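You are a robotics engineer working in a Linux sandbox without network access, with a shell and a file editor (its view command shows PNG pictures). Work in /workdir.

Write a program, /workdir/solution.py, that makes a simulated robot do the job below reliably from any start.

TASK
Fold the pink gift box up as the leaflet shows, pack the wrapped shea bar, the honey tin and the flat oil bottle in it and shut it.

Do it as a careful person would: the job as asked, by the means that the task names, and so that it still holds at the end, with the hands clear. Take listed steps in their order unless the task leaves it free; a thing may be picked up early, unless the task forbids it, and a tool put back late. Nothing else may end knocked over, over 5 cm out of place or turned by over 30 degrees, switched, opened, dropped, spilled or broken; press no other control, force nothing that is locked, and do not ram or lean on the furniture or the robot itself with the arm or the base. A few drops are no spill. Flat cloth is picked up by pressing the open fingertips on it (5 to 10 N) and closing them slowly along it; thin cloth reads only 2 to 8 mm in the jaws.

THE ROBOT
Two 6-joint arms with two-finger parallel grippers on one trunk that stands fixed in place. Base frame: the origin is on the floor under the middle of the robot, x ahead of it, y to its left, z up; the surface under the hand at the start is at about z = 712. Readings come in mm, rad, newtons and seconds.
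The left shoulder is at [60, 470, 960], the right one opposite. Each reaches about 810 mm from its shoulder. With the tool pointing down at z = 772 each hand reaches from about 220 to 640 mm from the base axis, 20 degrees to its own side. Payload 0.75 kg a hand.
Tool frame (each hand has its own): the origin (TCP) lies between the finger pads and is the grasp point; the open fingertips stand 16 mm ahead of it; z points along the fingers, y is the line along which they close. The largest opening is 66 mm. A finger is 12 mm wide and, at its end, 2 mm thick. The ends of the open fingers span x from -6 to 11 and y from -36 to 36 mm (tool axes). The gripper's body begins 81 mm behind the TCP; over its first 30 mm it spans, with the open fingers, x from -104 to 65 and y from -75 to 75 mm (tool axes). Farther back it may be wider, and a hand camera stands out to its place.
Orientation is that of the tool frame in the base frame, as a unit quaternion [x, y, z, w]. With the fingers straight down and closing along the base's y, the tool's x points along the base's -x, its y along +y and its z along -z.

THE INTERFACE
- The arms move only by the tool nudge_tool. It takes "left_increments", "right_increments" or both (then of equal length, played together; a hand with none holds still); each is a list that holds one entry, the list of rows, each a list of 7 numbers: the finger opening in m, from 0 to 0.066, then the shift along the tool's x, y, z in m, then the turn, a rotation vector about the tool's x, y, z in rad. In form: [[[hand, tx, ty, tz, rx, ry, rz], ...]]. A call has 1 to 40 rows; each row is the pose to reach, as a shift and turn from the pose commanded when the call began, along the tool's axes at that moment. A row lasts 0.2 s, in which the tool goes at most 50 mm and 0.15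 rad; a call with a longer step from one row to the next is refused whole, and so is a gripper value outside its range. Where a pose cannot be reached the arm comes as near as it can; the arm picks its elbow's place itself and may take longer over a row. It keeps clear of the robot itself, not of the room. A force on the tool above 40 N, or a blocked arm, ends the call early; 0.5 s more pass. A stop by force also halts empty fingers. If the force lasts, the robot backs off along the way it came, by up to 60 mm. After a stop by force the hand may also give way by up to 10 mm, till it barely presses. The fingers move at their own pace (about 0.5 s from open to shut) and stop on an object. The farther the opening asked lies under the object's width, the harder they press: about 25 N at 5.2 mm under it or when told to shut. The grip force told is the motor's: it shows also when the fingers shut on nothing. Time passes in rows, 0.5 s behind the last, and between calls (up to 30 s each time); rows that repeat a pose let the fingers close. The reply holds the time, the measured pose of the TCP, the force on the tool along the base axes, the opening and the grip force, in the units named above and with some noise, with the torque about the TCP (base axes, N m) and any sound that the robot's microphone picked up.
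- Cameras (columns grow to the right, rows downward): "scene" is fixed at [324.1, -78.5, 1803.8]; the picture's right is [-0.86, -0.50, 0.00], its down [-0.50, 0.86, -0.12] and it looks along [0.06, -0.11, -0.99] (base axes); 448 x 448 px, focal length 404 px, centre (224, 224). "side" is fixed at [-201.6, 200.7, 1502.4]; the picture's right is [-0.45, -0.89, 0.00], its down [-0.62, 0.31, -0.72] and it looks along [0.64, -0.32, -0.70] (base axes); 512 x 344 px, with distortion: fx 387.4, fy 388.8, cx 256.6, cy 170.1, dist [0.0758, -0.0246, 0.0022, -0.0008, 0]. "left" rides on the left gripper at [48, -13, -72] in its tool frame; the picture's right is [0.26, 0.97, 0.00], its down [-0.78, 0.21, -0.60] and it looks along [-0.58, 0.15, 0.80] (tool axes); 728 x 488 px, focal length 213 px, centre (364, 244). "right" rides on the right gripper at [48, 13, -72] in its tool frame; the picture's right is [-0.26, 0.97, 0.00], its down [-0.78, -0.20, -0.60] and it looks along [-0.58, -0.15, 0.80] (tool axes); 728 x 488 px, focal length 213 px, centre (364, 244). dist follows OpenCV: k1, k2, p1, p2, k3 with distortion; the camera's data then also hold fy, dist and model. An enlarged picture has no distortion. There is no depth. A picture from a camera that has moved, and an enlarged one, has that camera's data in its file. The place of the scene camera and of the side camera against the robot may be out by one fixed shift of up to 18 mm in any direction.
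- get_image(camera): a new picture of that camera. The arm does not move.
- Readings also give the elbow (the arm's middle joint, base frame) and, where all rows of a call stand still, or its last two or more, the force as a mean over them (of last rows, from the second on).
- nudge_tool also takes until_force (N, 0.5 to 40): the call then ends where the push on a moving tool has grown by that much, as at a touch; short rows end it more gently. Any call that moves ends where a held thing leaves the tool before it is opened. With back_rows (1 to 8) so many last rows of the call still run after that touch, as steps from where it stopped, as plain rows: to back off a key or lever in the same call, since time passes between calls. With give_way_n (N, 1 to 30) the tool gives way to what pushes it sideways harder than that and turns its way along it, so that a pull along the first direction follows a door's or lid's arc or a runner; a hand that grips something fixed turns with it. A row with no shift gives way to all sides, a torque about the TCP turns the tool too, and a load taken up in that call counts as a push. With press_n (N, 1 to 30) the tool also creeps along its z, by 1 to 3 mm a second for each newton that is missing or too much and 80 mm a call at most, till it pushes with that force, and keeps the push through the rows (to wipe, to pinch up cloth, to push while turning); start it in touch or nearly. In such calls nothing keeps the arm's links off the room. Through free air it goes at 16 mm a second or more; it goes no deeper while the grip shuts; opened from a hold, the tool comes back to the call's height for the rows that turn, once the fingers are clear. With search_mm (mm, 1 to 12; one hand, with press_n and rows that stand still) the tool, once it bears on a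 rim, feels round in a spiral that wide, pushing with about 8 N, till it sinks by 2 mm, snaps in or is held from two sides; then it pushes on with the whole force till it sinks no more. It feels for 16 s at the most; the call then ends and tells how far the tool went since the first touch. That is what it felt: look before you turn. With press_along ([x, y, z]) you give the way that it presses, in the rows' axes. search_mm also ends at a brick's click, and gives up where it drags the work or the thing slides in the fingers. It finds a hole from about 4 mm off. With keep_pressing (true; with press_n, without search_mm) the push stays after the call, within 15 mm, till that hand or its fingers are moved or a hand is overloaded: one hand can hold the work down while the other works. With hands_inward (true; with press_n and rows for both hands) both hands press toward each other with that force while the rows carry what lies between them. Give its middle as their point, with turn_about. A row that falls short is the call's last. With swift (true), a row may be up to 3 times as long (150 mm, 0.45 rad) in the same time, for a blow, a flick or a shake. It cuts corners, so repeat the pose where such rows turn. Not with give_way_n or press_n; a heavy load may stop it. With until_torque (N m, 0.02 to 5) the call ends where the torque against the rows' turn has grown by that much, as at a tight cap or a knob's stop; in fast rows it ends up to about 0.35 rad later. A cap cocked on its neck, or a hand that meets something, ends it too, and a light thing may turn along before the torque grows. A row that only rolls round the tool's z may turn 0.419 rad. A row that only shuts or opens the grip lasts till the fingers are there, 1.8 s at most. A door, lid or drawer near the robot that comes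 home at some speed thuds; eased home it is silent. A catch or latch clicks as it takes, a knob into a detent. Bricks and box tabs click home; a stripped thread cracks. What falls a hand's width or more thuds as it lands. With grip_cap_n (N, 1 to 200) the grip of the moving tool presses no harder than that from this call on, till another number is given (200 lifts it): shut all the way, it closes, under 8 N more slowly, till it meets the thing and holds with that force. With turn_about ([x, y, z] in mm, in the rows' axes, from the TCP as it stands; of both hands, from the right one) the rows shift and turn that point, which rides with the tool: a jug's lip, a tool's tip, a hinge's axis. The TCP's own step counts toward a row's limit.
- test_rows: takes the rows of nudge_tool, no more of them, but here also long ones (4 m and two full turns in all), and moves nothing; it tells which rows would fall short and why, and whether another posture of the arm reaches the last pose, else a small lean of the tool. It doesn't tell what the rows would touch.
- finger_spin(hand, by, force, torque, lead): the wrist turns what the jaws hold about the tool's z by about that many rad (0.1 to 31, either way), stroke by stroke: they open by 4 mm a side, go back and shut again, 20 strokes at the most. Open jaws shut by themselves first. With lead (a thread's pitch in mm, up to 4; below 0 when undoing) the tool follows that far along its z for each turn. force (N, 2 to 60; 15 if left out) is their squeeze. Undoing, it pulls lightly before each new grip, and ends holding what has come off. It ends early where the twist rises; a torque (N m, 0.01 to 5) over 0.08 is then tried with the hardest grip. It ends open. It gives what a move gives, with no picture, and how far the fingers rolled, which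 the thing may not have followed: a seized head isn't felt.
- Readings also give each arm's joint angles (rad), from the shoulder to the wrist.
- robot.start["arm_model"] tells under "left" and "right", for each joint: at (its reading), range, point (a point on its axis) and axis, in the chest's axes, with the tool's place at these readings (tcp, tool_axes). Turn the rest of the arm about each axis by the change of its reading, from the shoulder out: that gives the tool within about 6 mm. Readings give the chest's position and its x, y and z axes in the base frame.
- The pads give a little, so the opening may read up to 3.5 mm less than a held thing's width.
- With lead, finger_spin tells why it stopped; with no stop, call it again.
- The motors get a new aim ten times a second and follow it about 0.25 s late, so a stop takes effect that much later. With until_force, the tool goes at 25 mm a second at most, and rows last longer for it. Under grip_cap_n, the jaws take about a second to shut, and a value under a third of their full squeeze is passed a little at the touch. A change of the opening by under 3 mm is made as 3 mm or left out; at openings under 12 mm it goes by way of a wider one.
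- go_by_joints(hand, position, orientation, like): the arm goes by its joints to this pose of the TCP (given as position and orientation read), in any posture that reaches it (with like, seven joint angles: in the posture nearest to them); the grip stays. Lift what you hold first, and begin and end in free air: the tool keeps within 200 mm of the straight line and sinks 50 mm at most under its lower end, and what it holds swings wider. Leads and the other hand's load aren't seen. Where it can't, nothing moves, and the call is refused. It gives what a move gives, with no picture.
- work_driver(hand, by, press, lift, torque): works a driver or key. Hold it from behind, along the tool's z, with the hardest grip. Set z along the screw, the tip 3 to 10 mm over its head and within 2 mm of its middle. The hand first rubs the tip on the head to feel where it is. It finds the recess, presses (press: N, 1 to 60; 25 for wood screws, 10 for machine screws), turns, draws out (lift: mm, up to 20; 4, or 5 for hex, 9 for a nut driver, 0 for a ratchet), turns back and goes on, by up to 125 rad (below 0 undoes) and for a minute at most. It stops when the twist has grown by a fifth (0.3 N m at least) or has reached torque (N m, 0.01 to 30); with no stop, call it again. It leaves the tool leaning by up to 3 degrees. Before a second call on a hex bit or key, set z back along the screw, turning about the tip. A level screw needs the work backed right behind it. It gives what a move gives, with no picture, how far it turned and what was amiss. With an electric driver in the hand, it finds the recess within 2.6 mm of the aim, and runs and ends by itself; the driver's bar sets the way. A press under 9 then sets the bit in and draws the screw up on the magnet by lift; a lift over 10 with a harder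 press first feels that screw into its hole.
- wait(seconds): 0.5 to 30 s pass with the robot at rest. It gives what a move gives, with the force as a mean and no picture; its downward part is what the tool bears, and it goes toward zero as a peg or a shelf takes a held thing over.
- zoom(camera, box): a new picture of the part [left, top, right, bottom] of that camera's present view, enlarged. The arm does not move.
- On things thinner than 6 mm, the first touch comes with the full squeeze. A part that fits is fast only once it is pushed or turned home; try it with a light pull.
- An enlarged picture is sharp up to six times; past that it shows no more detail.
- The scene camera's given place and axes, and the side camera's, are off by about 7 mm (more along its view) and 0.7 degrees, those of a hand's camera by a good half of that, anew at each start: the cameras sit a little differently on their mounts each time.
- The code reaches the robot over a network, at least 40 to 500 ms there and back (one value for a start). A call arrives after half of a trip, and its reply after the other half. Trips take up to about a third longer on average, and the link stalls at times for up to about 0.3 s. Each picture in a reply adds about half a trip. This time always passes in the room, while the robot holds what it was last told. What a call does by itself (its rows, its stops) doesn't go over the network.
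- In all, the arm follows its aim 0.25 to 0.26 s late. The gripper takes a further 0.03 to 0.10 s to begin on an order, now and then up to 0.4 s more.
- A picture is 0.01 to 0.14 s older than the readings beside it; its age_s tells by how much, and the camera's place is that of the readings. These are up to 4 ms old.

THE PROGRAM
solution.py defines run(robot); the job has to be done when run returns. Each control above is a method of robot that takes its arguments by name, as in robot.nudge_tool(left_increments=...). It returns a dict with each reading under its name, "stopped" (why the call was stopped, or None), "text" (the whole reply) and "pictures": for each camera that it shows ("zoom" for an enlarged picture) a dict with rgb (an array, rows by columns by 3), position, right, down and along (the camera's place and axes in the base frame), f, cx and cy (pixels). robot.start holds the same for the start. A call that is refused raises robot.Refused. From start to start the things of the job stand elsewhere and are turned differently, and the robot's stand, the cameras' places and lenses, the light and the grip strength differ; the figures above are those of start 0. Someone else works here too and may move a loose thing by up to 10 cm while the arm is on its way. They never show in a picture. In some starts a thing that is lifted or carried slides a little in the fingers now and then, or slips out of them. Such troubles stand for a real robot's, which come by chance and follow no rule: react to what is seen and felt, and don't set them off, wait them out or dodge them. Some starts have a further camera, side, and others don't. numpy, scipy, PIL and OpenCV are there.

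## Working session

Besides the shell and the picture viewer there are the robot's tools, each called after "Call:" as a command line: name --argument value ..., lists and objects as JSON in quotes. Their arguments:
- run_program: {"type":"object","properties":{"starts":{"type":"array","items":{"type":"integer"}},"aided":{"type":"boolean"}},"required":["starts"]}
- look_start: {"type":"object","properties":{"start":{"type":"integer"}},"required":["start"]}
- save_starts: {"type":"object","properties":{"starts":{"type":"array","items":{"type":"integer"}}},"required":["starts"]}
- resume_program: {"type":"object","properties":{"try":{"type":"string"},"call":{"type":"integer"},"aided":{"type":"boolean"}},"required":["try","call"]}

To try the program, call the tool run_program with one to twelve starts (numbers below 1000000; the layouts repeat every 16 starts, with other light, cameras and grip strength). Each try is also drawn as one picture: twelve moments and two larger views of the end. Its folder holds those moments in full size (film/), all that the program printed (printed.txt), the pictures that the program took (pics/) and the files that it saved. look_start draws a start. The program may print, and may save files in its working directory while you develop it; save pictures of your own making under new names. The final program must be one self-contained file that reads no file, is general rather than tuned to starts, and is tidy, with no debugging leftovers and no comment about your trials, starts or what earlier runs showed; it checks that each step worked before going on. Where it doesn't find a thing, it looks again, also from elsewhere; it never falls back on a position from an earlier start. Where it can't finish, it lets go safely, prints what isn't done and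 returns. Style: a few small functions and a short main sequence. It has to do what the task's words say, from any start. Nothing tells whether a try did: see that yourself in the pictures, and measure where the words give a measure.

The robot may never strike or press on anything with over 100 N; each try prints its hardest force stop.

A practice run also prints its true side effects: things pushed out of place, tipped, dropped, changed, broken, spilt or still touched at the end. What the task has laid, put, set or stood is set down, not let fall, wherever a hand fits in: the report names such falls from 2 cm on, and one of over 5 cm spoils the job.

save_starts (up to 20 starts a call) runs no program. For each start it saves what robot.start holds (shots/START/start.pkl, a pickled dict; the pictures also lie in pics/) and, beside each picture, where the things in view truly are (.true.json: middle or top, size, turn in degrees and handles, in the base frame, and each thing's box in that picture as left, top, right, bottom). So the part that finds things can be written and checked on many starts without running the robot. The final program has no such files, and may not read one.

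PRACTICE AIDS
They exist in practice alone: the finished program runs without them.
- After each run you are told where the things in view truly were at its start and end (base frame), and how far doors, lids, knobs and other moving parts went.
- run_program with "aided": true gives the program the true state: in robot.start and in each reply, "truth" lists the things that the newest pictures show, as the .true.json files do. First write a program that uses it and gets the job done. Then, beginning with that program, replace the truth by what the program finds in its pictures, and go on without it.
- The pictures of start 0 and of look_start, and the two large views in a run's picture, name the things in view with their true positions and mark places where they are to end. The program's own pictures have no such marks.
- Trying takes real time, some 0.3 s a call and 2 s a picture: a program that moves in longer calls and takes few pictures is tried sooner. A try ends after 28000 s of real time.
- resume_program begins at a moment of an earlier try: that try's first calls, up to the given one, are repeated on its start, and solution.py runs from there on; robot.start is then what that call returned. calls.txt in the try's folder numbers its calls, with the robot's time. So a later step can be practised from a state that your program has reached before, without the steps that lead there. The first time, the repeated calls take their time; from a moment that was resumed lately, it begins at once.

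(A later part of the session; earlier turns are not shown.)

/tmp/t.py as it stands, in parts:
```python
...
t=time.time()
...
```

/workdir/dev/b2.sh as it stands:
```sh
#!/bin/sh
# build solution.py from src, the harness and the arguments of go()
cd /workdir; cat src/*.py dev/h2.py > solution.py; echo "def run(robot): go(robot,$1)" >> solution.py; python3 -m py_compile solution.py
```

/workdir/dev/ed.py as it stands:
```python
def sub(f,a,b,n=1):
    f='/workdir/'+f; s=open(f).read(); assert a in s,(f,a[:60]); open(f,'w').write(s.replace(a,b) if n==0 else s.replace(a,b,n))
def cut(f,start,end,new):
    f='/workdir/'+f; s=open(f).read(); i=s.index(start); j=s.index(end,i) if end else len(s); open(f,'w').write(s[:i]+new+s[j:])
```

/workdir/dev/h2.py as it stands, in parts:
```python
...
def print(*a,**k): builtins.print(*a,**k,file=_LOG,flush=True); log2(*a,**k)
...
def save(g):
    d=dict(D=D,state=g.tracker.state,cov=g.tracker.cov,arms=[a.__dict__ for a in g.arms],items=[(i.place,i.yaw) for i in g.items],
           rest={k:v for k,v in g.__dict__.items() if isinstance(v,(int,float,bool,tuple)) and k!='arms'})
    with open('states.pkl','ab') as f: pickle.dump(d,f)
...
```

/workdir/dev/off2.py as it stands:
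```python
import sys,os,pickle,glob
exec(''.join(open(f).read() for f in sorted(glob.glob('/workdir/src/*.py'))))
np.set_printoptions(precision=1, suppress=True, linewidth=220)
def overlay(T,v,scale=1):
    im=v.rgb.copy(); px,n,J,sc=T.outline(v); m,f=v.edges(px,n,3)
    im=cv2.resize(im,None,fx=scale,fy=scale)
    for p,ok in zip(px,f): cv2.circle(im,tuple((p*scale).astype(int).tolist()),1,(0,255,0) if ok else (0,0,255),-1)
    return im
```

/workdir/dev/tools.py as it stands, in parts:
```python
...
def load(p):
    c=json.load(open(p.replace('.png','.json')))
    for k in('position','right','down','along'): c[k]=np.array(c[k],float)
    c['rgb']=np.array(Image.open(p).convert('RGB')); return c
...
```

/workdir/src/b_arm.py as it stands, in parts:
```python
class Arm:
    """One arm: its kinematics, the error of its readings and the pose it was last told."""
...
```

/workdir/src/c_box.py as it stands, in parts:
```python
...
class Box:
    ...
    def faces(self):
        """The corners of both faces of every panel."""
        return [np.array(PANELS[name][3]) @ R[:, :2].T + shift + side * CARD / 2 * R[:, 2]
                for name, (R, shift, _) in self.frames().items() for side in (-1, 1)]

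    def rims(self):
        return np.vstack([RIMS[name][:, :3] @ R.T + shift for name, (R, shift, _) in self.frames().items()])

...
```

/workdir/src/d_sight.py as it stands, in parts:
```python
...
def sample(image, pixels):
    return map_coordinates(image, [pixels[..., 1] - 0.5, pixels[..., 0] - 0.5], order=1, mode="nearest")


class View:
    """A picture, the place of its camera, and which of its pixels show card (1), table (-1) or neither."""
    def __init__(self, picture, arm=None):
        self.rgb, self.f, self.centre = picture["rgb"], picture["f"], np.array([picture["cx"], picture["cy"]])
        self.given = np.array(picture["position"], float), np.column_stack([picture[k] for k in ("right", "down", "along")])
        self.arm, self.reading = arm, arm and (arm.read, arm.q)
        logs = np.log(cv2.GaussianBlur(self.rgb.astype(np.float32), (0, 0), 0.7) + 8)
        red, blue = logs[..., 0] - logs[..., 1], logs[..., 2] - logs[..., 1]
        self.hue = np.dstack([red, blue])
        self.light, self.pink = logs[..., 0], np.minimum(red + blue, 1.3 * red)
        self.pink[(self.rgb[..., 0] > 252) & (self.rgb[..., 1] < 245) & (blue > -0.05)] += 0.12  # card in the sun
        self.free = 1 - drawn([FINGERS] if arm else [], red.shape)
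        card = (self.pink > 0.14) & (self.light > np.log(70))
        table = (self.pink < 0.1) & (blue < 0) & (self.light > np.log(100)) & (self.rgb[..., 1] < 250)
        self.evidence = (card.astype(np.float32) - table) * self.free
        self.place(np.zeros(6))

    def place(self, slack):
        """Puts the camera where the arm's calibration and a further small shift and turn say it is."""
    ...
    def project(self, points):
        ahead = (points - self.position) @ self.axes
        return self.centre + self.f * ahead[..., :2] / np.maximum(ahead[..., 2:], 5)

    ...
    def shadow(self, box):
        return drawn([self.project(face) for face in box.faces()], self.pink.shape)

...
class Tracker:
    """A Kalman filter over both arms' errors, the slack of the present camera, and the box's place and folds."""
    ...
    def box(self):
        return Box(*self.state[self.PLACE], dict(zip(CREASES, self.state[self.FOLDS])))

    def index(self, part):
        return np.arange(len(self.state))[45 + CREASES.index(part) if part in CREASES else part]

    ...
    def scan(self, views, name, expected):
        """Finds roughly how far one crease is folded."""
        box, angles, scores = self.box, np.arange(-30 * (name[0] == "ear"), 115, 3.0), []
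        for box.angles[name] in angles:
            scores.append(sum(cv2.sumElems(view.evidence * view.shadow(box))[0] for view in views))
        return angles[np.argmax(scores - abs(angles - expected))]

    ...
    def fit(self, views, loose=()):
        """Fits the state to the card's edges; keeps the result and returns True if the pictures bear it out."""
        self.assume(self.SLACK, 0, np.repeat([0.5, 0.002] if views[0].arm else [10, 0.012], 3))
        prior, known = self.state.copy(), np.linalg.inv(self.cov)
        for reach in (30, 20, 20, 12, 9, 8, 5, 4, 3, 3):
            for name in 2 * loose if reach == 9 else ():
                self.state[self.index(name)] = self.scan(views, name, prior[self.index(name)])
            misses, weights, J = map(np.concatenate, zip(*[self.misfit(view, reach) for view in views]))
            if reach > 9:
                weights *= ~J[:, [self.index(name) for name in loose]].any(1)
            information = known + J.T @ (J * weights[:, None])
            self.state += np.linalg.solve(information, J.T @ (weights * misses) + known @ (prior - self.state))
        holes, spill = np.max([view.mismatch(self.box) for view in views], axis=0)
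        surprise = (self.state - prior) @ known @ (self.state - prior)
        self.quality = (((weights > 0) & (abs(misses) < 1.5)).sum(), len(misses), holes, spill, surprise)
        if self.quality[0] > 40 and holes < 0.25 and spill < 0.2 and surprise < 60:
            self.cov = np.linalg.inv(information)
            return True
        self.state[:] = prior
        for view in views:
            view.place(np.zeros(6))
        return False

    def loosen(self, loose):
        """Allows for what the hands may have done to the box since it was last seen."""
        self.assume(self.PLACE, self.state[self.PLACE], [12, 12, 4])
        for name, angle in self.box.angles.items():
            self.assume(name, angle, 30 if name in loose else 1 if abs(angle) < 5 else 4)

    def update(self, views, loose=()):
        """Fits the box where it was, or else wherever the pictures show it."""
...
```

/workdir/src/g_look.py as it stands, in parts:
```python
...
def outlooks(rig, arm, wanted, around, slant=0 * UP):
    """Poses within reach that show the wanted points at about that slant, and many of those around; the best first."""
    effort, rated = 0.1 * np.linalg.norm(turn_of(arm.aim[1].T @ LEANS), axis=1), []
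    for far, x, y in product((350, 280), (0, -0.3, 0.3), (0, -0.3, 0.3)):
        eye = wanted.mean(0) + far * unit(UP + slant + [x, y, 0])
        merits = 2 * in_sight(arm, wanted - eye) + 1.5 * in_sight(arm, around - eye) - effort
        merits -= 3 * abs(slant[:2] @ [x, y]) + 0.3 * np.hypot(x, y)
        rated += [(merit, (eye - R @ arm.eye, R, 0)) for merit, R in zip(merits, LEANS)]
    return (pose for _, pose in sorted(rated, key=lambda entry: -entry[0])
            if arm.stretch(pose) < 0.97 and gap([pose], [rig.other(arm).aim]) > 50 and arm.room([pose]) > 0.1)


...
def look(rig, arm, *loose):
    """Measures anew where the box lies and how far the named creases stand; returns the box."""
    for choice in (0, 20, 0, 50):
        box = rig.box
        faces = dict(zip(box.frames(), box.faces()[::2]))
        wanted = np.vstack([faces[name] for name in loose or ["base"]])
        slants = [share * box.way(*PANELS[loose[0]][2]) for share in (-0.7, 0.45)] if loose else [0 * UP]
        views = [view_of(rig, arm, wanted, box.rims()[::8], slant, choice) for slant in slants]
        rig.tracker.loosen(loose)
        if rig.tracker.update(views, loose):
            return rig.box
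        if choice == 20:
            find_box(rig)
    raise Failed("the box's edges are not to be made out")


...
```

View /tmp/m.png

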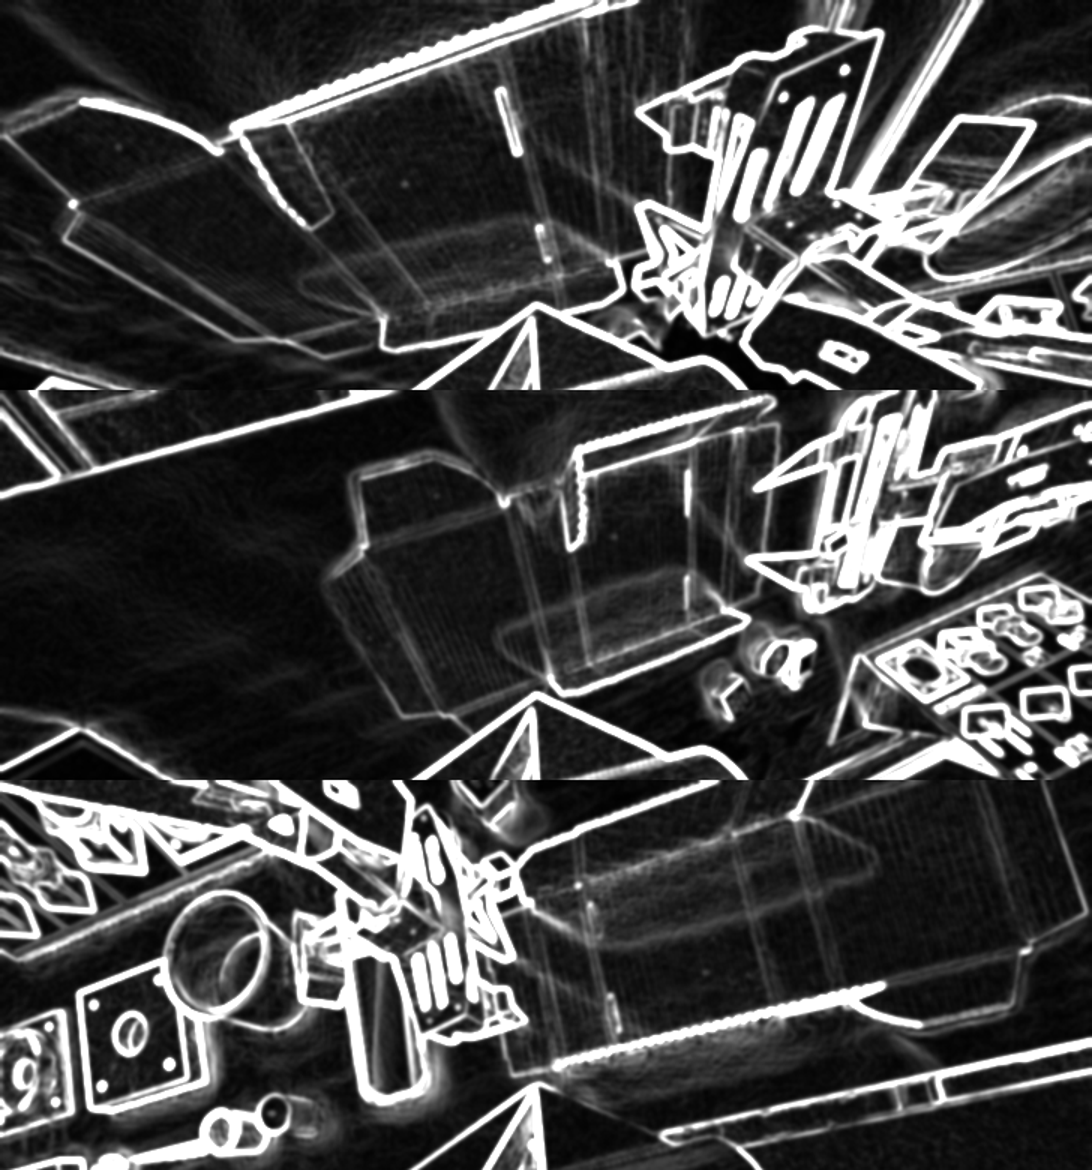

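```bash
cd /workdir; python3 - <<'E'
import sys; sys.path.insert(0,'dev')
from ed import *
f='src/d_sight.py'
sub(f,'''        self.place(np.zeros(6))

    def place''','''        slope = cv2.GaussianBlur(np.hypot(*np.gradient(logs[..., 1])), (0, 0), 1.2)
        self.lines = np.pad((np.minimum(10 * slope, 1) * self.free)[1:-1, 1:-1], 1)
        self.place(np.zeros(6))

    def place''')
sub(f,'''            scores.append(sum(cv2.sumElems(view.evidence * view.shadow(box))[0] for view in views))''',
'''            rims = box.rims()
            scores.append(sum(cv2.sumElems(view.evidence * view.shadow(box))[0] + 12 * sample(view.lines, view.project(rims)).sum()
                              for view in views))''')
sub(f,'''                self.state[self.index(name)] = self.scan(views, name, prior[self.index(name)])''',
'''                self.state[self.index(name)] = prior[self.index(name)] = self.scan(views, name, before[self.index(name)])''')
sub(f,'''        prior, known = self.state.copy(), np.linalg.inv(self.cov)''','''        before, prior, known = self.state.copy(), self.state.copy(), np.linalg.inv(self.cov)''')
sub(f,'''        self.state[:] = prior
''','''        self.state[:] = before
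''')
sub(f,'''30 if name in loose else 1 if abs(angle) < 5 else 4)''','''4 if name in loose else 1 if abs(angle) < 5 else 2)''')
f='src/g_look.py'
sub(f,'product((350, 280),','product((400, 340, 280),')
sub(f,'''        merits -= 3 * abs(slant[:2] @ [x, y]) + 0.3 * np.hypot(x, y)''','''        merits -= 3 * abs(slant[:2] @ [x, y]) + 0.3 * np.hypot(x, y) + far / 600''')
sub(f,'''        wanted = np.vstack([faces[name] for name in loose or ["base"]])''','''        wanted = np.vstack([faces[name] for name in loose or faces])''')
E
cat > dev/relook.py <<'E'
# replay the looks of runs offline: relook.py run... (env N=call to draw overlays)
exec(open('/workdir/dev/off2.py').read())
import json
from PIL import Image
SH={('side',-1):'LS',('side',1):'RS',('ear',-1,-1):'LFE',('ear',1,-1):'RFE',('ear',-1,1):'LBE',('ear',1,1):'RBE','front':'FW','top':'WT','inner':'IW','back':'BW','lid':'LID','flap':'FLAP',('wing',-1):'LW',('wing',1):'RW'}
def looks(run):
    f=open(f'/workdir/runs/{run}/looks.pkl','rb')
    while True:
        try: yield pickle.load(f)
        except EOFError: return
for run in sys.argv[1:]:
    start=pickle.load(open(f'/workdir/runs/{run}/start.pkl','rb')); arms={n:Arm(n,start) for n in('left','right')}; T=Tracker(list(arms.values()))
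    pics=[(j,json.load(open(j))) for j in sorted(glob.glob(f'/workdir/runs/{run}/pics/*.json')) if 'true' not in j]
    for d in looks(run):
        if os.environ.get('N') and str(d['n']) not in os.environ['N'].split(',') or d['n']<int(os.environ.get('FROM',0)): continue
        T.state[:]=d['state']; T.cov=d['cov'].copy(); views=[]
        for name,reading,pos in d['views']:
            j,meta=min(pics,key=lambda p:np.linalg.norm(np.array(p[1]['position'])-pos)+(0 if name or 'zoom' in p[0] else 99))
            if not name: break
            a=arms[name]; a.read,a.q=reading
            views.append(View({**meta,'rgb':np.array(Image.open(j[:-4]+'png').convert('RGB'))},a))
        else:
            ok=T.update(views,d['loose']); b=T.box; t=d['box']
            s=' '.join('%s=%.0f/%.0f'%(SH[k],b.angles[k],d['truth'][k]) for k in SH if d['truth'][k] is not None and (k in d['loose'] or abs(b.angles[k]-d['truth'][k])>6))
            print(run,d['n'],ok,'%d/%d in %.2f ar %.2f s %.0f'%T.quality,t and (b.origin[:2]-t['centre'][:2]),t and '%.1f'%((b.yaw-t['yaw']+180)%360-180),s)
            if os.environ.get('N'):
                for k,v in enumerate(views): Image.fromarray(overlay(T,v,2)[:620]).save('/tmp/o_%d_%d.png'%(d['n'],k))
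E
V=1 python3 /tmp/t.py 362 -24 180 | cut -c1-200 | head -30; dev/b2.sh "until=9"
```

```text
park             gap  137 {'left': (0.21, 'lo', 5, [260.0, 400.0, 1000.0], 'travel'), 'right': (0.21, 'lo', 5, [260.0, -400.0, 1000.0], 'travel')}
   look right () slant [0. 0.] got [0.3, -0.3] 400 1.00 0.97 0.0s
   look left () slant [0. 0.] got [-0.3, -0.0] 400 1.00 0.85 0.0s
   look right (('ear', 1, 1),) slant [0.  0.7] got [-0.3, 0.7] 340 1.00 0.80 0.0s
   look right (('ear', 1, 1),) slant [-0.  -0.5] got [0.0, -0.45] 400 1.00 0.95 0.0s
   look right (('ear', 1, 1),) slant [0.  0.7] got [-0.3, 0.7] 280 1.00 0.56 0.0s
   look right (('ear', 1, 1),) slant [-0.  -0.5] got [-0.3, -0.45] 400 1.00 0.95 0.0s
   look right (('ear', -1, 1),) slant [0.  0.7] got [-0.3, 0.7] 280 1.00 0.49 0.0s
   look right (('ear', -1, 1),) slant [-0.  -0.5] got [0.0, -0.45] 400 1.00 0.85 0.1s
   look right (('ear', -1, 1),) slant [0.  0.7] got [-0.3, 0.7] 280 1.00 0.46 0.0s
   look right (('ear', -1, 1),) slant [-0.  -0.5] got [-0.3, -0.45] 400 1.00 0.98 0.0s
   look right () slant [0. 0.] got [0.3, -0.3] 400 1.00 0.97 0.0s
   look left (('ear', 1, -1),) slant [-0.  -0.7] got [-0.3, -0.7] 280 1.00 0.74 0.0s
   look left (('ear', 1, -1),) slant [0.  0.5] got [-0.3, 0.45] 340 1.00 0.97 0.0s
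   look left (('ear', 1, -1),) slant [-0.  -0.7] got [-0.3, -0.7] 280 1.00 0.49 0.0s
   look left (('ear', 1, -1),) slant [0.  0.5] got [0.0, 0.45] 340 1.00 0.96 0.0s
   look left (('ear', -1, -1),) slant [-0.  -0.7] got [-0.3, -0.4] 340 1.00 0.67 0.0s
   look left (('ear', -1, -1),) slant [0.  0.5] got [0.0, 0.45] 400 1.00 0.95 0.0s
   look left (('ear', -1, -1),) slant [-0.  -0.7] got [-0.3, -0.4] 280 1.00 0.48 0.0s
   look left (('ear', -1, -1),) slant [0.  0.5] got [0.0, 0.45] 340 1.00 0.98 0.0s
ears             gap   49 {'right': (0.07, 'trunk', 5, [270.0, -125.0, 773.0], 'guarded'), 'left': (-0.02, 'hi', 1, [433.0, 16.0, 746.0], 'pinch_and_lead')}
   look left ('inner',) slant [-0.  -0.7] got [-0.3, -0.7] 340 0.92 0.63 0.0s
   look left ('inner',) slant [0.  0.5] got [0.0, 0.45] 400 1.00 0.98 0.0s
inner            gap  144 {'left': (0.09, 'hi', 1, [362.0, 103.0, 730.0], 'move')}
   look left ('inner',) slant [-0.  -0.7] got [-0.3, -0.7] 340 0.92 0.63 0.0s
   look left ('inner',) slant [0.  0.5] got [0.0, 0.45] 400 1.00 0.98 0.0s
inner            gap  141 {'left': (0.08, 'hi', 1, [362.0, 100.0, 730.0], 'move')}
   look right () slant [0. 0.] got [0.3, -0.3] 400 1.00 0.97 0.0s
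hold             gap  146 {'left': (0.2, 'hi', 1, [362.0, 96.0, 803.0], 'travel'), 'right': (0.22, 'lo', 4, [362.0, -214.0, 715.0], 'move')}
roll             gap   42 {'left': (0.18, 'hi', 1, [416.0, 44.0, 730.0], 'roll_front_in')}
```

Call:
run_program --starts '[15,11,0]' --aided true

```text
start 15: the program ran to its end; ended at 1953 s after 709 calls; force stops 2, the hardest at 40 N; side effects: none; picture: runs/062_start15/film.png
truly, at the start (base frame, mm): pink gift box middle [432.0, -93.0, 713.0], turned 178.0 degrees; wrapped shea bar middle [586.0, 116.0, 722.0], turned -154.0 degrees; pink gift box inside top [432.0, -94.0, 715.0], turned 178.0 degrees; honey tin middle [274.0, 125.0, 722.0], turned -2.0 degrees; flat oil bottle middle [470.0, 131.0, 721.0], turned 162.0 degrees; pink gift box right side middle [321.0, -88.0, 713.0], turned to 0.0 degrees (shut 90.0, open 0.0); pink gift box right front ear middle [325.0, 9.0, 713.0], turned to -0.0 degrees (shut 90.0, open 0.0); pink gift box right back ear middle [317.0, -183.0, 713.0], turned to 0.0 degrees (shut 90.0, open 0.0); pink gift box front wall middle [436.0, 3.0, 713.0], turned to -0.0 degrees (shut 90.0, open 0.0); pink gift box back wall middle [428.0, -188.0, 713.0], turned to -0.0 degrees (shut 90.0, open 0.0); pink gift box wall top middle [437.0, 30.0, 713.0], turned to -0.0 degrees (shut 90.0, open 0.0); pink gift box inner wall middle [438.0, 57.0, 713.0], turned to 0.0 degrees (shut 90.0, open 0.0); pink gift box right lid wing middle [324.0, -278.0, 713.0], turned to 0.0 degrees (shut 90.0, open 0.0); pink gift box left side middle [542.0, -97.0, 713.0], turned to 0.0 degrees (shut 90.0, open 0.0); blue dish middle [396.0, 270.0, 719.0], turned 0.0 degrees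; pink gift box lid middle [424.0, -279.0, 713.0], turned to -0.0 degrees (shut 90.0, open 0.0)
truly, at the end (base frame, mm): pink gift box middle [367.0, -30.0, 713.0], turned 176.0 degrees; wrapped shea bar middle [586.0, 116.0, 722.0], turned -154.0 degrees; pink gift box inside top [367.0, -31.0, 715.0], turned 176.0 degrees; honey tin middle [544.0, 176.0, 722.0], turned 173.0 degrees; flat oil bottle middle [580.0, 237.0, 721.0], turned -83.0 degrees; pink gift box lid flap middle [350.0, -266.0, 789.0], turned to 90.2 degrees (shut 90.0, open 0.0); beeswax candle middle [296.0, 385.0, 732.0], turned 0.0 degrees; red candle cup middle [296.0, 465.0, 727.0], turned 0.0 degrees; pink gift box right lid wing middle [273.0, -201.0, 768.0], turned to 92.4 degrees (shut 90.0, open 0.0); white bowl middle [456.0, 400.0, 744.0], turned 0.0 degrees; pink gift box lid middle [354.0, -210.0, 750.0], turned to -0.2 degrees (shut 90.0, open 0.0); blue dish middle [396.0, 270.0, 719.0], turned 0.0 degrees; pink gift box left lid wing middle [436.0, -212.0, 768.0], turned to 89.3 degrees (shut 90.0, open 0.0); copper spoon middle [296.0, 608.0, 720.0], turned 90.0 degrees; warmer base middle [446.0, 590.0, 722.0], turned -90.0 degrees; pink gift box right back ear middle [302.0, -96.0, 738.0], turned to 85.0 degrees (shut 90.0, open 0.0)
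truly, parts that move: pink gift box right side turns from 90 (shut) to 0 (open) degrees: 0 at the start, 0 to 141.3 on the way, 88.7 at the end; pink gift box right front ear turns from 90 (shut) to 0 (open) degrees: -0 at the start, -14.1 to 122.6 on the way, 89.6 at the end; pink gift box right back ear turns from 90 (shut) to 0 (open) degrees: 0 at the start, -14 to 123.2 on the way, 85 at the end; pink gift box front wall turns from 90 (shut) to 0 (open) degrees: -0 at the start, -0.3 to 91.6 on the way, 89.5 at the end; pink gift box back wall turns from 90 (shut) to 0 (open) degrees: -0 at the start, -1.6 to 18.8 on the way, 18.4 at the end; pink gift box wall top turns from 90 (shut) to 0 (open) degrees: -0 at the start, -0.3 to 81.8 on the way, 79.3 at the end; pink gift box inner wall turns from 90 (shut) to 0 (open) degrees: 0 at the start, 0 to 124.6 on the way, 99.7 at the end; pink gift box right lid wing turns from 90 (shut) to 0 (open) degrees: 0 at the start, 0 to 164 on the way, 92.4 at the end

start 11: the program ran to its end; ended at 993 s after 397 calls; force stops 0; side effects: none; picture: runs/062_start11/film.png
truly, at the start (base frame, mm): pink gift box middle [337.0, -211.0, 713.0], turned -33.0 degrees; wrapped shea bar middle [250.0, 22.0, 722.0], turned 174.0 degrees; pink gift box inside top [338.0, -210.0, 715.0], turned -33.0 degrees; honey tin middle [364.0, 112.0, 722.0], turned 56.0 degrees; flat oil bottle middle [506.0, 66.0, 721.0], turned 43.0 degrees; pink gift box back wall middle [389.0, -131.0, 713.0], turned to -0.0 degrees (shut 90.0, open 0.0); pink gift box right back ear middle [482.0, -191.0, 713.0], turned to 0.0 degrees (shut 90.0, open 0.0); pink gift box right side middle [430.0, -271.0, 713.0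], turned to 0.0 degrees (shut 90.0, open 0.0); pink gift box left back ear middle [296.0, -71.0, 713.0], turned to 0.0 degrees (shut 90.0, open 0.0); pink gift box left side middle [244.0, -151.0, 713.0], turned to 0.0 degrees (shut 90.0, open 0.0); pink gift box lid middle [438.0, -55.0, 713.0], turned to 0.0 degrees (shut 90.0, open 0.0); pink gift box front wall middle [285.0, -291.0, 713.0], turned to -0.0 degrees (shut 90.0, open 0.0); blue dish middle [346.0, 220.0, 719.0], turned 0.0 degrees; pink gift box right lid wing middle [524.0, -107.0, 713.0], turned to 0.0 degrees (shut 90.0, open 0.0); pink gift box left lid wing middle [356.0, 2.0, 713.0], turned to 0.0 degrees (shut 90.0, open 0.0); pink gift box wall top middle [270.0, -314.0, 713.0], turned to -0.0 degrees (shut 90.0, open 0.0)
truly, at the end (base frame, mm): pink gift box middle [367.0, -36.0, 714.0], turned 177.0 degrees; wrapped shea bar middle [506.0, 259.0, 722.0], turned -116.0 degrees; pink gift box inside top [367.0, -37.0, 715.0], turned 177.0 degrees; honey tin middle [505.0, 180.0, 722.0], turned -167.0 degrees; flat oil bottle middle [549.0, 102.0, 721.0], turned 51.0 degrees; beeswax candle middle [246.0, 335.0, 732.0], turned 0.0 degrees; red candle cup middle [246.0, 415.0, 727.0], turned 0.0 degrees; white bowl middle [406.0, 350.0, 744.0], turned 0.0 degrees; pink gift box lid flap middle [351.0, -307.0, 714.0], turned to 0.1 degrees (shut 90.0, open 0.0); copper spoon middle [246.0, 558.0, 720.0], turned 90.0 degrees; warmer base middle [396.0, 540.0, 722.0], turned -90.0 degrees; pink gift box right lid wing middle [256.0, -219.0, 714.0], turned to 0.2 degrees (shut 90.0, open 0.0); blue dish middle [346.0, 220.0, 719.0], turned 0.0 degrees; pink gift box lid middle [356.0, -222.0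, 713.0], turned to -0.0 degrees (shut 90.0, open 0.0); pink gift box left lid wing middle [456.0, -230.0, 714.0], turned to 0.2 degrees (shut 90.0, open 0.0); leaflet middle [528.0, -619.0, 845.0], turned 180.0 degrees
truly, parts that move: pink gift box back wall turns from 90 (shut) to 0 (open) degrees: -0 at the start, -2.9 to 0.4 on the way, 0 at the end; pink gift box right back ear turns from 90 (shut) to 0 (open) degrees: 0 at the start, -15.7 to 123.4 on the way, 80.9 at the end; pink gift box right side turns from 90 (shut) to 0 (open) degrees: 0 at the start, 0 to 141.8 on the way, 81 at the end; pink gift box left back ear turns from 90 (shut) to 0 (open) degrees: 0 at the start, -6.8 to 123.8 on the way, 81.3 at the end; pink gift box left side turns from 90 (shut) to 0 (open) degrees: 0 at the start, 0 to 139.4 on the way, 78.5 at the end; pink gift box lid turns from 90 (shut) to 0 (open) degrees: 0 at the start, -0.2 to 2.7 on the way, -0 at the end; pink gift box front wall turns from 90 (shut) to 0 (open) degrees: -0 at the start, -0.2 to 0.5 on the way, 0 at the end; pink gift box right lid wing turns from 90 (shut) to 0 (open) degrees: 0 at the start, 0 to 0.2 on the way, 0.2 at the end

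start 0: the program ran to its end; ended at 936 s after 368 calls; force stops 0; side effects: none; picture: runs/062_start0/film.png
truly, at the start (base frame, mm): pink gift box middle [268.0, -178.0, 713.0], turned -177.0 degrees; wrapped shea bar middle [585.0, -80.0, 722.0], turned 46.0 degrees; pink gift box inside top [268.0, -179.0, 715.0], turned -177.0 degrees; honey tin middle [344.0, 89.0, 722.0], turned 95.0 degrees; flat oil bottle middle [454.0, 18.0, 721.0], turned 121.0 degrees; pink gift box left front ear middle [374.0, -75.0, 713.0], turned to -0.0 degrees (shut 90.0, open 0.0); pink gift box left back ear middle [383.0, -268.0, 713.0], turned to 0.0 degrees (shut 90.0, open 0.0); blue dish middle [346.0, 220.0, 719.0], turned 0.0 degrees; pink gift box left side middle [379.0, -172.0, 713.0], turned to 0.0 degrees (shut 90.0, open 0.0); pink gift box inner wall middle [261.0, -28.0, 713.0], turned to 0.0 degrees (shut 90.0, open 0.0); pink gift box left lid wing middle [377.0, -362.0, 713.0], turned to 0.0 degrees (shut 90.0, open 0.0); pink gift box wall top middle [262.0, -55.0, 713.0], turned to -0.0 degrees (shut 90.0, open 0.0); pink gift box front wall middle [264.0, -82.0, 713.0], turned to -0.0 degrees (shut 90.0, open 0.0); pink gift box back wall middle [273.0, -273.0, 713.0], turned to -0.0 degrees (shut 90.0, open 0.0); pink gift box lid middle [277.0, -364.0, 713.0], turned to -0.0 degrees (shut 90.0, open 0.0); white bowl middle [406.0, 350.0, 744.0], turned 0.0 degrees
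truly, at the end (base frame, mm): pink gift box middle [352.0, -38.0, 714.0], turned 178.0 degrees; wrapped shea bar middle [585.0, -80.0, 722.0], turned 46.0 degrees; pink gift box inside top [352.0, -40.0, 715.0], turned 178.0 degrees; honey tin middle [504.0, 179.0, 722.0], turned -125.0 degrees; flat oil bottle middle [601.0, -180.0, 721.0], turned 148.0 degrees; beeswax candle middle [246.0, 335.0, 732.0], turned 0.0 degrees; red candle cup middle [246.0, 415.0, 727.0], turned 0.0 degrees; white bowl middle [406.0, 350.0, 744.0], turned 0.0 degrees; pink gift box lid flap middle [343.0, -310.0, 714.0], turned to 0.1 degrees (shut 90.0, open 0.0); warmer base middle [396.0, 540.0, 722.0], turned -90.0 degrees; pink gift box right lid wing middle [246.0, -224.0, 714.0], turned to 0.1 degrees (shut 90.0, open 0.0); blue dish middle [346.0, 220.0, 719.0], turned 0.0 degrees; pink gift box lid middle [346.0, -224.0, 714.0], turned to 0.0 degrees (shut 90.0, open 0.0); leaflet middle [441.0, -645.0, 845.0], turned -164.0 degrees; pink gift box left lid wing middle [446.0, -230.0, 714.0], turned to 0.2 degrees (shut 90.0, open 0.0); pink gift box right back ear middle [285.0, -108.0, 742.0], turned to 80.7 degrees (shut 90.0, open 0.0)
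truly, parts that move: pink gift box left front ear turns from 90 (shut) to 0 (open) degrees: -0 at the start, -5.9 to -0 on the way, -0.7 at the end; pink gift box left back ear turns from 90 (shut) to 0 (open) degrees: 0 at the start, -6.1 to 123.2 on the way, 79.3 at the end; pink gift box left side turns from 90 (shut) to 0 (open) degrees: 0 at the start, 0 to 138.8 on the way, 77.1 at the end; pink gift box inner wall turns from 90 (shut) to 0 (open) degrees: 0 at the start, 0 to 1.6 on the way, 0.1 at the end; pink gift box left lid wing turns from 90 (shut) to 0 (open) degrees: 0 at the start, 0 to 0.2 on the way, 0.2 at the end; pink gift box wall top turns from 90 (shut) to 0 (open) degrees: -0 at the start, -0.3 to 1 on the way, 0.1 at the end; pink gift box front wall turns from 90 (shut) to 0 (open) degrees: -0 at the start, -1.7 to 0.3 on the way, -0.2 at the end; pink gift box back wall turns from 90 (shut) to 0 (open) degrees: -0 at the start, -1.3 to 0.1 on the way, 0.1 at the end
```

```bash
cd /workdir; cat > dev/v.sh <<'E'
#!/bin/sh
# v.sh run from-step: compact log
sed -n "/===== $2/,\$p" /workdir/runs/$1/log.txt | sed -E 's/ look (right|left)/ L/; s/\([0-9-]+ [0-9-]+ y[0-9-]+\) err //; s/^([0-9]+) [0-9]+s/\1/; s/\[ */[/g; s/  +/ /g; s/stroke (right|left)/str/; s/pinch_and_lead (right|left)/pinch/' | cut -c1-${3:-170} | awk '/^=====|Trouble|RAISED|TEXT|fit |Trace|File|Error/{printf "\n%s\n",$0;next}{printf "%s; ",$0}' | grep -v '^$'; echo
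E
chmod +x dev/v.sh; for s in 15 11 0; do dev/v.sh $(ls runs | grep _start$s\$ | tail -1) 2; done
```

```text
===== 2 fetch_blank call 68 199s real 74s (432 -93 713 y178 t0)
68 L RS LS [-0.4 3.7] 0.1 RS=0/0 LS=0/0; 73 L RS [-0.2 2.2] -0.1 RS=-1/0; 77 str RS 0 ; 86 L RS [-1.2 1.8] 0.1 RS=12/16; 90 str RS 12 ; 99 L RS [-1. 1.1] 0.5 RS=24/26; 103 str RS 24 ; 115 L RS [-0.5 2.7] 0.6 RS=60/58; 119 L [-1. 3.5] 0.9; 121 pinch 66 56 ; 127 L [-0.7 2.2] 0.5; 
===== 3 fold_sides call 129 367s real 134s (391 -104 713 y179 t0) LS=1 RS=59
130 L [-1.6 3. ] 0.5; 132 hold left -150 ; 136 L RS [-2.5 2. ] 0.4 RS=63/59; 140 crease right RS 63 ; 153 L RS [-2.2 1.9] 0.6 RS=83/83; 158 L LS [-1.7 2.2] 0.8 LS=0/1; 162 str LS 0 ; 171 L LS [-1. 1.5] 1.1 LS=5/5; 175 str LS 5 ; 184 L LS [-1.2 2.1] 1.1 LS=20/20; 188 str LS 20 ; 199 L LS [-0.6 1.9] 0.7 LS=33/31; 203 str LS 33 ; 215 L LS [-0.6 2. ] 0.7 LS=63/62; 219 crease right LS 63 ; 232 L LS [0.3 2. ] 0.2 LS=85/83; 
===== 4 fold_ears call 236 661s real 273s (374 -100 714 y174 t0) LS=83 RS=82 LFE=-1 RFE=-1 LBE=-1 RBE=-1
240 L [-0.7 3.4] 0.0; 242 pinch 66 56 ; 249 L [-0.6 3. ] 0.5; 252 L [-1. 3.1] 0.5; 254 hold left -150 ; 258 L RBE [-1.5 2.3] 0.1 RBE=1/-1; 262 pinch 40 18 ; 270 L RBE [1.3 2. ] -0.4 RBE=75/81; 274 pinch 40 18 ; 281 L RBE [1.1 2.1] -0.0 RBE=81/85; 285 L LBE [-1.5 2.9] 0.5 LBE=-0/-1; 290 pinch 40 18 ; 297 L LBE [-1.1 2.6] 0.3 LBE=79/81; 305 L [-1.6 0.7] 0.4; 307 hold right 190 ; 312 L RFE [-2.3 2.5] 0.6 RFE=2/-1; 316 pinch 40 18 ; 323 L RFE [-0.9 3.6] 0.5 RFE=80/81; 327 L LFE [-1.8 2.6] 0.1 LFE=-0/-1; 332 pinch 40 18 ; 339 L LFE [-2.2 2.3] 0.4 LFE=83/80; 
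===== 5 lock_front call 343 1005s real 458s (366 -26 714 y179 t0) LS=80 RS=81 LFE=80 RFE=81 LBE=81 RBE=85
343 L IW [-1.8 2.6] 0.5 IW=-1/0; 347 str IW 0 ; 356 L IW [-2.3 3. ] 0.5 IW=8/5; 360 str IW 7 ; 369 L IW [-1.1 2.7] 0.3 WT=-1/6 IW=14/8; 373 str IW 13 ; 382 L IW [-1.9 2.7] 0.2 WT=-1/8 IW=19/11; 386 str IW 19 ; 395 L IW [-1.2 2.7] 0.3 WT=-1/8 IW=25/15; 400 L [-1. 2.7] 0.3 WT=-1/8 IW=25/15; 404 hold right 35 ; 408 roll_front_in (368 -25 713 y179 t0) LS=85 RS=85 LFE=90 RFE=90 LBE=81 RBE=85 FW=89 WT=33 IW=115; 
 TEXT 435 ['heard: click, click']
425 press_tabs_home (368 -28 714 y179 t0) LS=89 RS=89 LFE=90 RFE=90 LBE=81 RBE=85 FW=90 WT=82 IW=99; 442 L FW [1.8 4.9] -0.1 FW=89/90 WT=89/80 IW=89/99; 
===== 6 crease_lid call 446 1230s real 574s (369 -28 714 y179 t0) LS=89 RS=89 LFE=90 RFE=90 LBE=81 RBE=85 FW=90 WT=80 IW=99
446 L [4.2 4.6] -0.9 WT=90/80 IW=89/99 LS=95/89; 448 hold left 0 ; 452 L RW [-1.2 3.8] -0.1 WT=90/80 IW=89/99 RW=-0/0; 456 str RW 0 ; 465 L RW [-1.9 2.8] 0.0 WT=90/80 IW=89/99 RW=7/9; 469 str RW 7 ; 478 L RW [-1.3 3.3] -0.1 WT=90/80 IW=89/99 RW=21/28; 482 str RW 21 ; 493 L RW [-1.2 3.3] -0.0 WT=90/80 IW=89/99 RFE=83/90 RW=60/58; 497 crease right RW 60 ; 510 L RW [-0.9 3.2] -0.1 WT=91/80 IW=89/99 RFE=82/90 RW=91/93; 514 L LW [-1.3 2.5] 0.2 WT=91/80 IW=89/99 RFE=82/90 LW=0/0; 518 str LW 0 ; 527 L LW [-1.7 2.2] 0.9 WT=91/80 IW=89/99 RFE=82/90 LW=3/2; 531 str LW 3 ; 540 L LW [-0.7 2. ] 0.7 WT=91/80 IW=89/99 RFE=82/90 LW=24/22; 544 str LW 24 ; 555 L LW [-1. 1.9] 0.2 WT=91/80 IW=89/99 RFE=82/90 LW=61/60; 559 crease right LW 61 ; 572 L LW [-1.9 2.5] 0.5 WT=91/80 IW=89/99 RFE=81/90 LW=91/91; 577 L FLAP [-1.6 2.7] 0.5 WT=91/80 IW=89/99 FLAP=-2/0 RFE=81/90; 581 str FLAP 0 ; 591 L FLAP [-1.4 2.4] 0.5 WT=90/80 IW=89/99 FLAP=11/14 RFE=79/90; 595 str FLAP 11 ; 605 L FLAP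 [-1. 2.2] 0.6 WT=90/80 IW=89/99 FLAP=35/31 RFE=79/90; 609 str FLAP 35 ; 621 L FLAP [-0.7 1.2] 0.4 WT=90/80 IW=89/100 FLAP=65/60 RFE=79/90; 625 crease right FLAP 65 ; 638 L FLAP [-0.7 1.4] 0.4 WT=90/80 IW=89/100 FLAP=93/90 RFE=78/90; 
===== 7 raise_back call 642 1739s real 812s (365 -27 713 y176 t0) LS=89 RS=89 LFE=90 RFE=90 LBE=81 RBE=84 FW=90 WT=80 IW=100 FLAP=90 LW=90 RW=92
642 L BW [3.5 4.2] -0.7 WT=90/79 IW=89/100 BW=1/0 RFE=77/90; 646 pinch 30 20 ; 652 L BW [-0. 0.5] 0.2 WT=90/79 IW=89/100 BW=18/19 RFE=79/90; 
659 swing_lid RAISED Stopped('stopped in row 3 (right hand): the force on the tool passed its limit at 40 N (the readings are from after the (366 -27 713 y176 t0) LS=89 R
Trouble raising the back wall stopped in row 3 (right hand): the force on the tool passed its limit at 40 N (the readings are from
679 L [4.6 3.8] -0.7 WT=91/79 IW=89/100 RFE=81/90 LS=95/89; 681 hold left 0 ; 685 L BW [0.8 1.7] -0.1 WT=91/79 IW=89/100 BW=17/19 RFE=82/90; 
691 swing_lid RAISED Stopped('stopped in row 3 (right hand): the force on the tool passed its limit at 40 N (the readings are from after the (367 -29 713 y176 t0) LS=89 R
Trouble raising the back wall stopped in row 3 (right hand): the force on the tool passed its limit at 40 N (the readings are from
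GAVE UP; 
===== end call 709 1952s real 898s (367 -30 713 y176 t0) LS=89 RS=89 LFE=90 RFE=90 LBE=81 RBE=85 FW=90 WT=79 IW=100 BW=18 FLAP=90 LW=89 RW=92

===== 2 fetch_blank call 82 197s real 76s (337 -211 713 y-33 t0)
82 L RS LS [-3.8 -1.9] 0.3 RS=-0/0 LS=0/0; 87 L LS [-4. -2.2] 0.3 LS=-1/0; 91 str LS 0 ; 100 L LS [-4. -2.1] -0.1 LS=5/5; 104 str LS 5 ; 113 L LS [-4.4 -1.5] -0.0 LS=15/18; 117 str LS 15 ; 126 L LS [-5.2 -1.6] -0.4 LS=33/29; 130 str LS 33 ; 142 L LS [-4.5 -2.4] 0.1 LS=60/59; 146 L [-4.9 -0.7] 0.1; 148 pinch 66 56 ; 154 L [-6.2 0.5] -0.2; 
===== 3 fold_sides call 156 363s real 135s (391 -104 714 y-179 t0) LS=60 RS=1
157 L [-5.1 0.7] -0.4; 159 hold left -150 ; 163 L RS [-6.6 -0.2] 0.5 RS=-0/1; 167 str RS 0 ; 177 L RS [-7.2 0.5] -0.5 RS=12/17; 182 str RS 12 ; 192 L RS [-6. 0.8] -0.4 RS=22/28; 196 str RS 22 ; 209 L RS [-5.6 0.1] -0.5 RS=62/62; 213 crease right RS 62 ; 226 L RS [-6.7 0.4] -0.5 RS=83/82; 230 L LS [-7.4 2. ] 0.1 LS=60/60; 234 crease right LS 60 ; 247 L LS [-9.9 -0.5] 0.1 LS=81/81; 
===== 4 fold_ears call 251 600s real 247s (389 -103 714 y-180 t0) LS=81 RS=82 LFE=-1 RFE=-3 LBE=-1 RBE=-3
255 L [-7.6 -0.2] 0.2; 257 pinch 66 56 ; 263 L [-7.9 -0.7] 0.5; 266 L [-5.9 -0.1] 0.4; 268 hold left -150 ; 272 L RBE [-6.4 0.9] 0.4 RBE=-2/-3; 276 pinch 40 18 ; 284 L RBE [-5.5 0.7] -1.0 RBE=78/81; 288 L LBE [-6.8 1.1] -0.1 LBE=-0/-1; 293 pinch 40 18 ; 300 L LBE [-5.8 0.7] -0.1 LBE=80/82; 308 L [-5.9 2.2] -0.2; 310 hold right 190 ; 315 L RFE [5. 1.2] -2.2 RFE=-16/-3 LS=86/78; 319 pinch 40 18 ; 326 L RFE [-6.4 0.9] 0.2 RFE=83/82; 330 L LFE [-6.6 -0.3] 0.2 LFE=-1/-1; 
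334 pinch 40 18 RAISED Stopped('the left hand was held back') (379 -24 714 y178 t0) LS=78 RS=81 LFE=-1 RFE=82 LBE=81 RBE=81 BW=-1 LID=1
Trouble turning the ears in the left hand was held back
347 L [-6.4 2.2] 0.6; 350 L [-6.2 0.9] 0.4; 352 hold left -150 ; 357 L RBE [-6.7 1.5] 0.6 RBE=77/81; 361 L LBE [-6.4 1.9] 0.6 LBE=78/81; 369 L [-6.8 2.1] 0.6; 371 hold right 190 ; 376 L RFE [-2.7 -0. ] -0.3 RFE=82/82; 380 L LFE [-5.3 0.4] 0.5 LFE=-1/-1; 
384 pinch 40 18 RAISED Stopped('the left hand was held back') (372 -29 714 y177 t0) LS=78 RS=81 LFE=-1 RFE=82 LBE=81 RBE=81
Trouble turning the ears in the left hand was held back
GAVE UP; 
===== end call 397 992s real 434s (367 -36 714 y177 t0) LS=78 RS=81 LFE=-1 RFE=82 LBE=81 RBE=81

===== 2 fetch_blank call 68 172s real 68s (268 -178 713 y-177 t0)
68 L RS LS [-2.5 0.7] -0.3 RS=-1/-0 LS=0/0; 73 L LS [-0.8 0.2] -0.3 LS=-1/0; 77 str LS 0 ; 86 L LS [-0.1 0. ] 0.2 LS=4/5; 90 str LS 4 ; 99 L LS [0.6 0.3] -0.0 LS=19/19; 103 str LS 19 ; 113 L LS [1.6 0.6] 0.3 LS=32/29; 117 str LS 32 ; 129 L LS [21.2 0.4] -5.0 LS=92/58; 133 L [20.4 0. ] 0.3 LS=90/58; 135 pinch 66 56 ; 141 L [0.3 -0.4] -0.5 LS=89/58; 
===== 3 fold_sides call 143 333s real 126s (382 -101 714 y-178 t0) LS=58
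144 L [-0.4 -0.5] -0.5 LS=89/58; 146 hold left -150 ; 150 L RS [0.8 0.1] -0.3 RS=0/0 LS=89/58; 154 str RS 0 ; 164 L RS [-0.7 -0.4] -0.2 RS=13/17 LS=87/58; 169 str RS 13 ; 179 L RS [-0.4 -0.4] -0.2 RS=22/27 LS=86/58; 183 str RS 22 ; 196 L RS [0.2 -0.2] -0.3 RS=61/60 LS=88/58; 200 crease right RS 61 ; 213 L RS [1.1 0.3] -0.2 RS=79/81 LS=87/58; 217 L LS [2.8 -0.3] -0.3 LS=60/58; 221 crease right LS 60 ; 234 L LS [-0.6 -1.6] 0.3 LS=81/81; 
===== 4 fold_ears call 238 569s real 240s (381 -100 714 y-179 t0) LS=81 RS=81 LFE=-1 LBE=-1
242 L [0.2 -0.2] 0.3; 244 pinch 66 56 ; 250 L [0.4 -0. ] 0.1; 253 L [0.1 -0.5] 0.0; 255 hold left -150 ; 259 L RBE [2.1 0.4] -0.2 RBE=1/0; 263 pinch 40 18 ; 271 L RBE [3.1 -0.2] -0.5 RBE=78/81; 275 L LBE [2.4 0.1] 0.2 LBE=0/-1; 280 pinch 40 18 ; 287 L LBE [2.5 -0.1] 0.2 LBE=77/80; 295 L [2.3 0.1] 0.0; 297 hold right 190 ; 302 L RFE [-0. -0.6] 0.4 RFE=2/0; 
 TEXT 309 ["left hand out of reach, approached as far as the arm can: row 2 (row 2: the arm would meet the robot's body; short by 6.0 mm and 0.0 rad)"]
306 pinch 40 18 RAISED Stopped('a pose was out of reach') (363 -24 714 y-180 t0) LS=77 RS=78 LFE=-1 LBE=80 RBE=81 FW=-1
Trouble turning the ears in a pose was out of reach
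321 L [1.1 0.7] 0.2; 324 L [0.1 -0.1] 0.1; 326 hold left -150 ; 331 L RBE [2.4 0.4] 0.1 RBE=80/81; 335 L LBE [1. 0.9] 0.4 LBE=78/79; 343 L [1.6 1.3] 0.2; 345 hold right 190 ; 350 L RFE [0.4 -1.3] 0.4 RFE=1/0; 
 TEXT 356 ["left hand out of reach, approached as far as the arm can: row 2 (row 2: the arm would meet the robot's body; short by 5.0 mm and 0.0 rad)"]
354 pinch 40 18 RAISED Stopped('a pose was out of reach') (358 -30 714 y179 t0) LS=77 RS=78 LFE=-1 LBE=79 RBE=81
Trouble turning the ears in a pose was out of reach
GAVE UP; 
===== end call 368 935s real 397s (352 -38 714 y178 t0) LS=77 RS=78 LFE=-1 LBE=79 RBE=81
```

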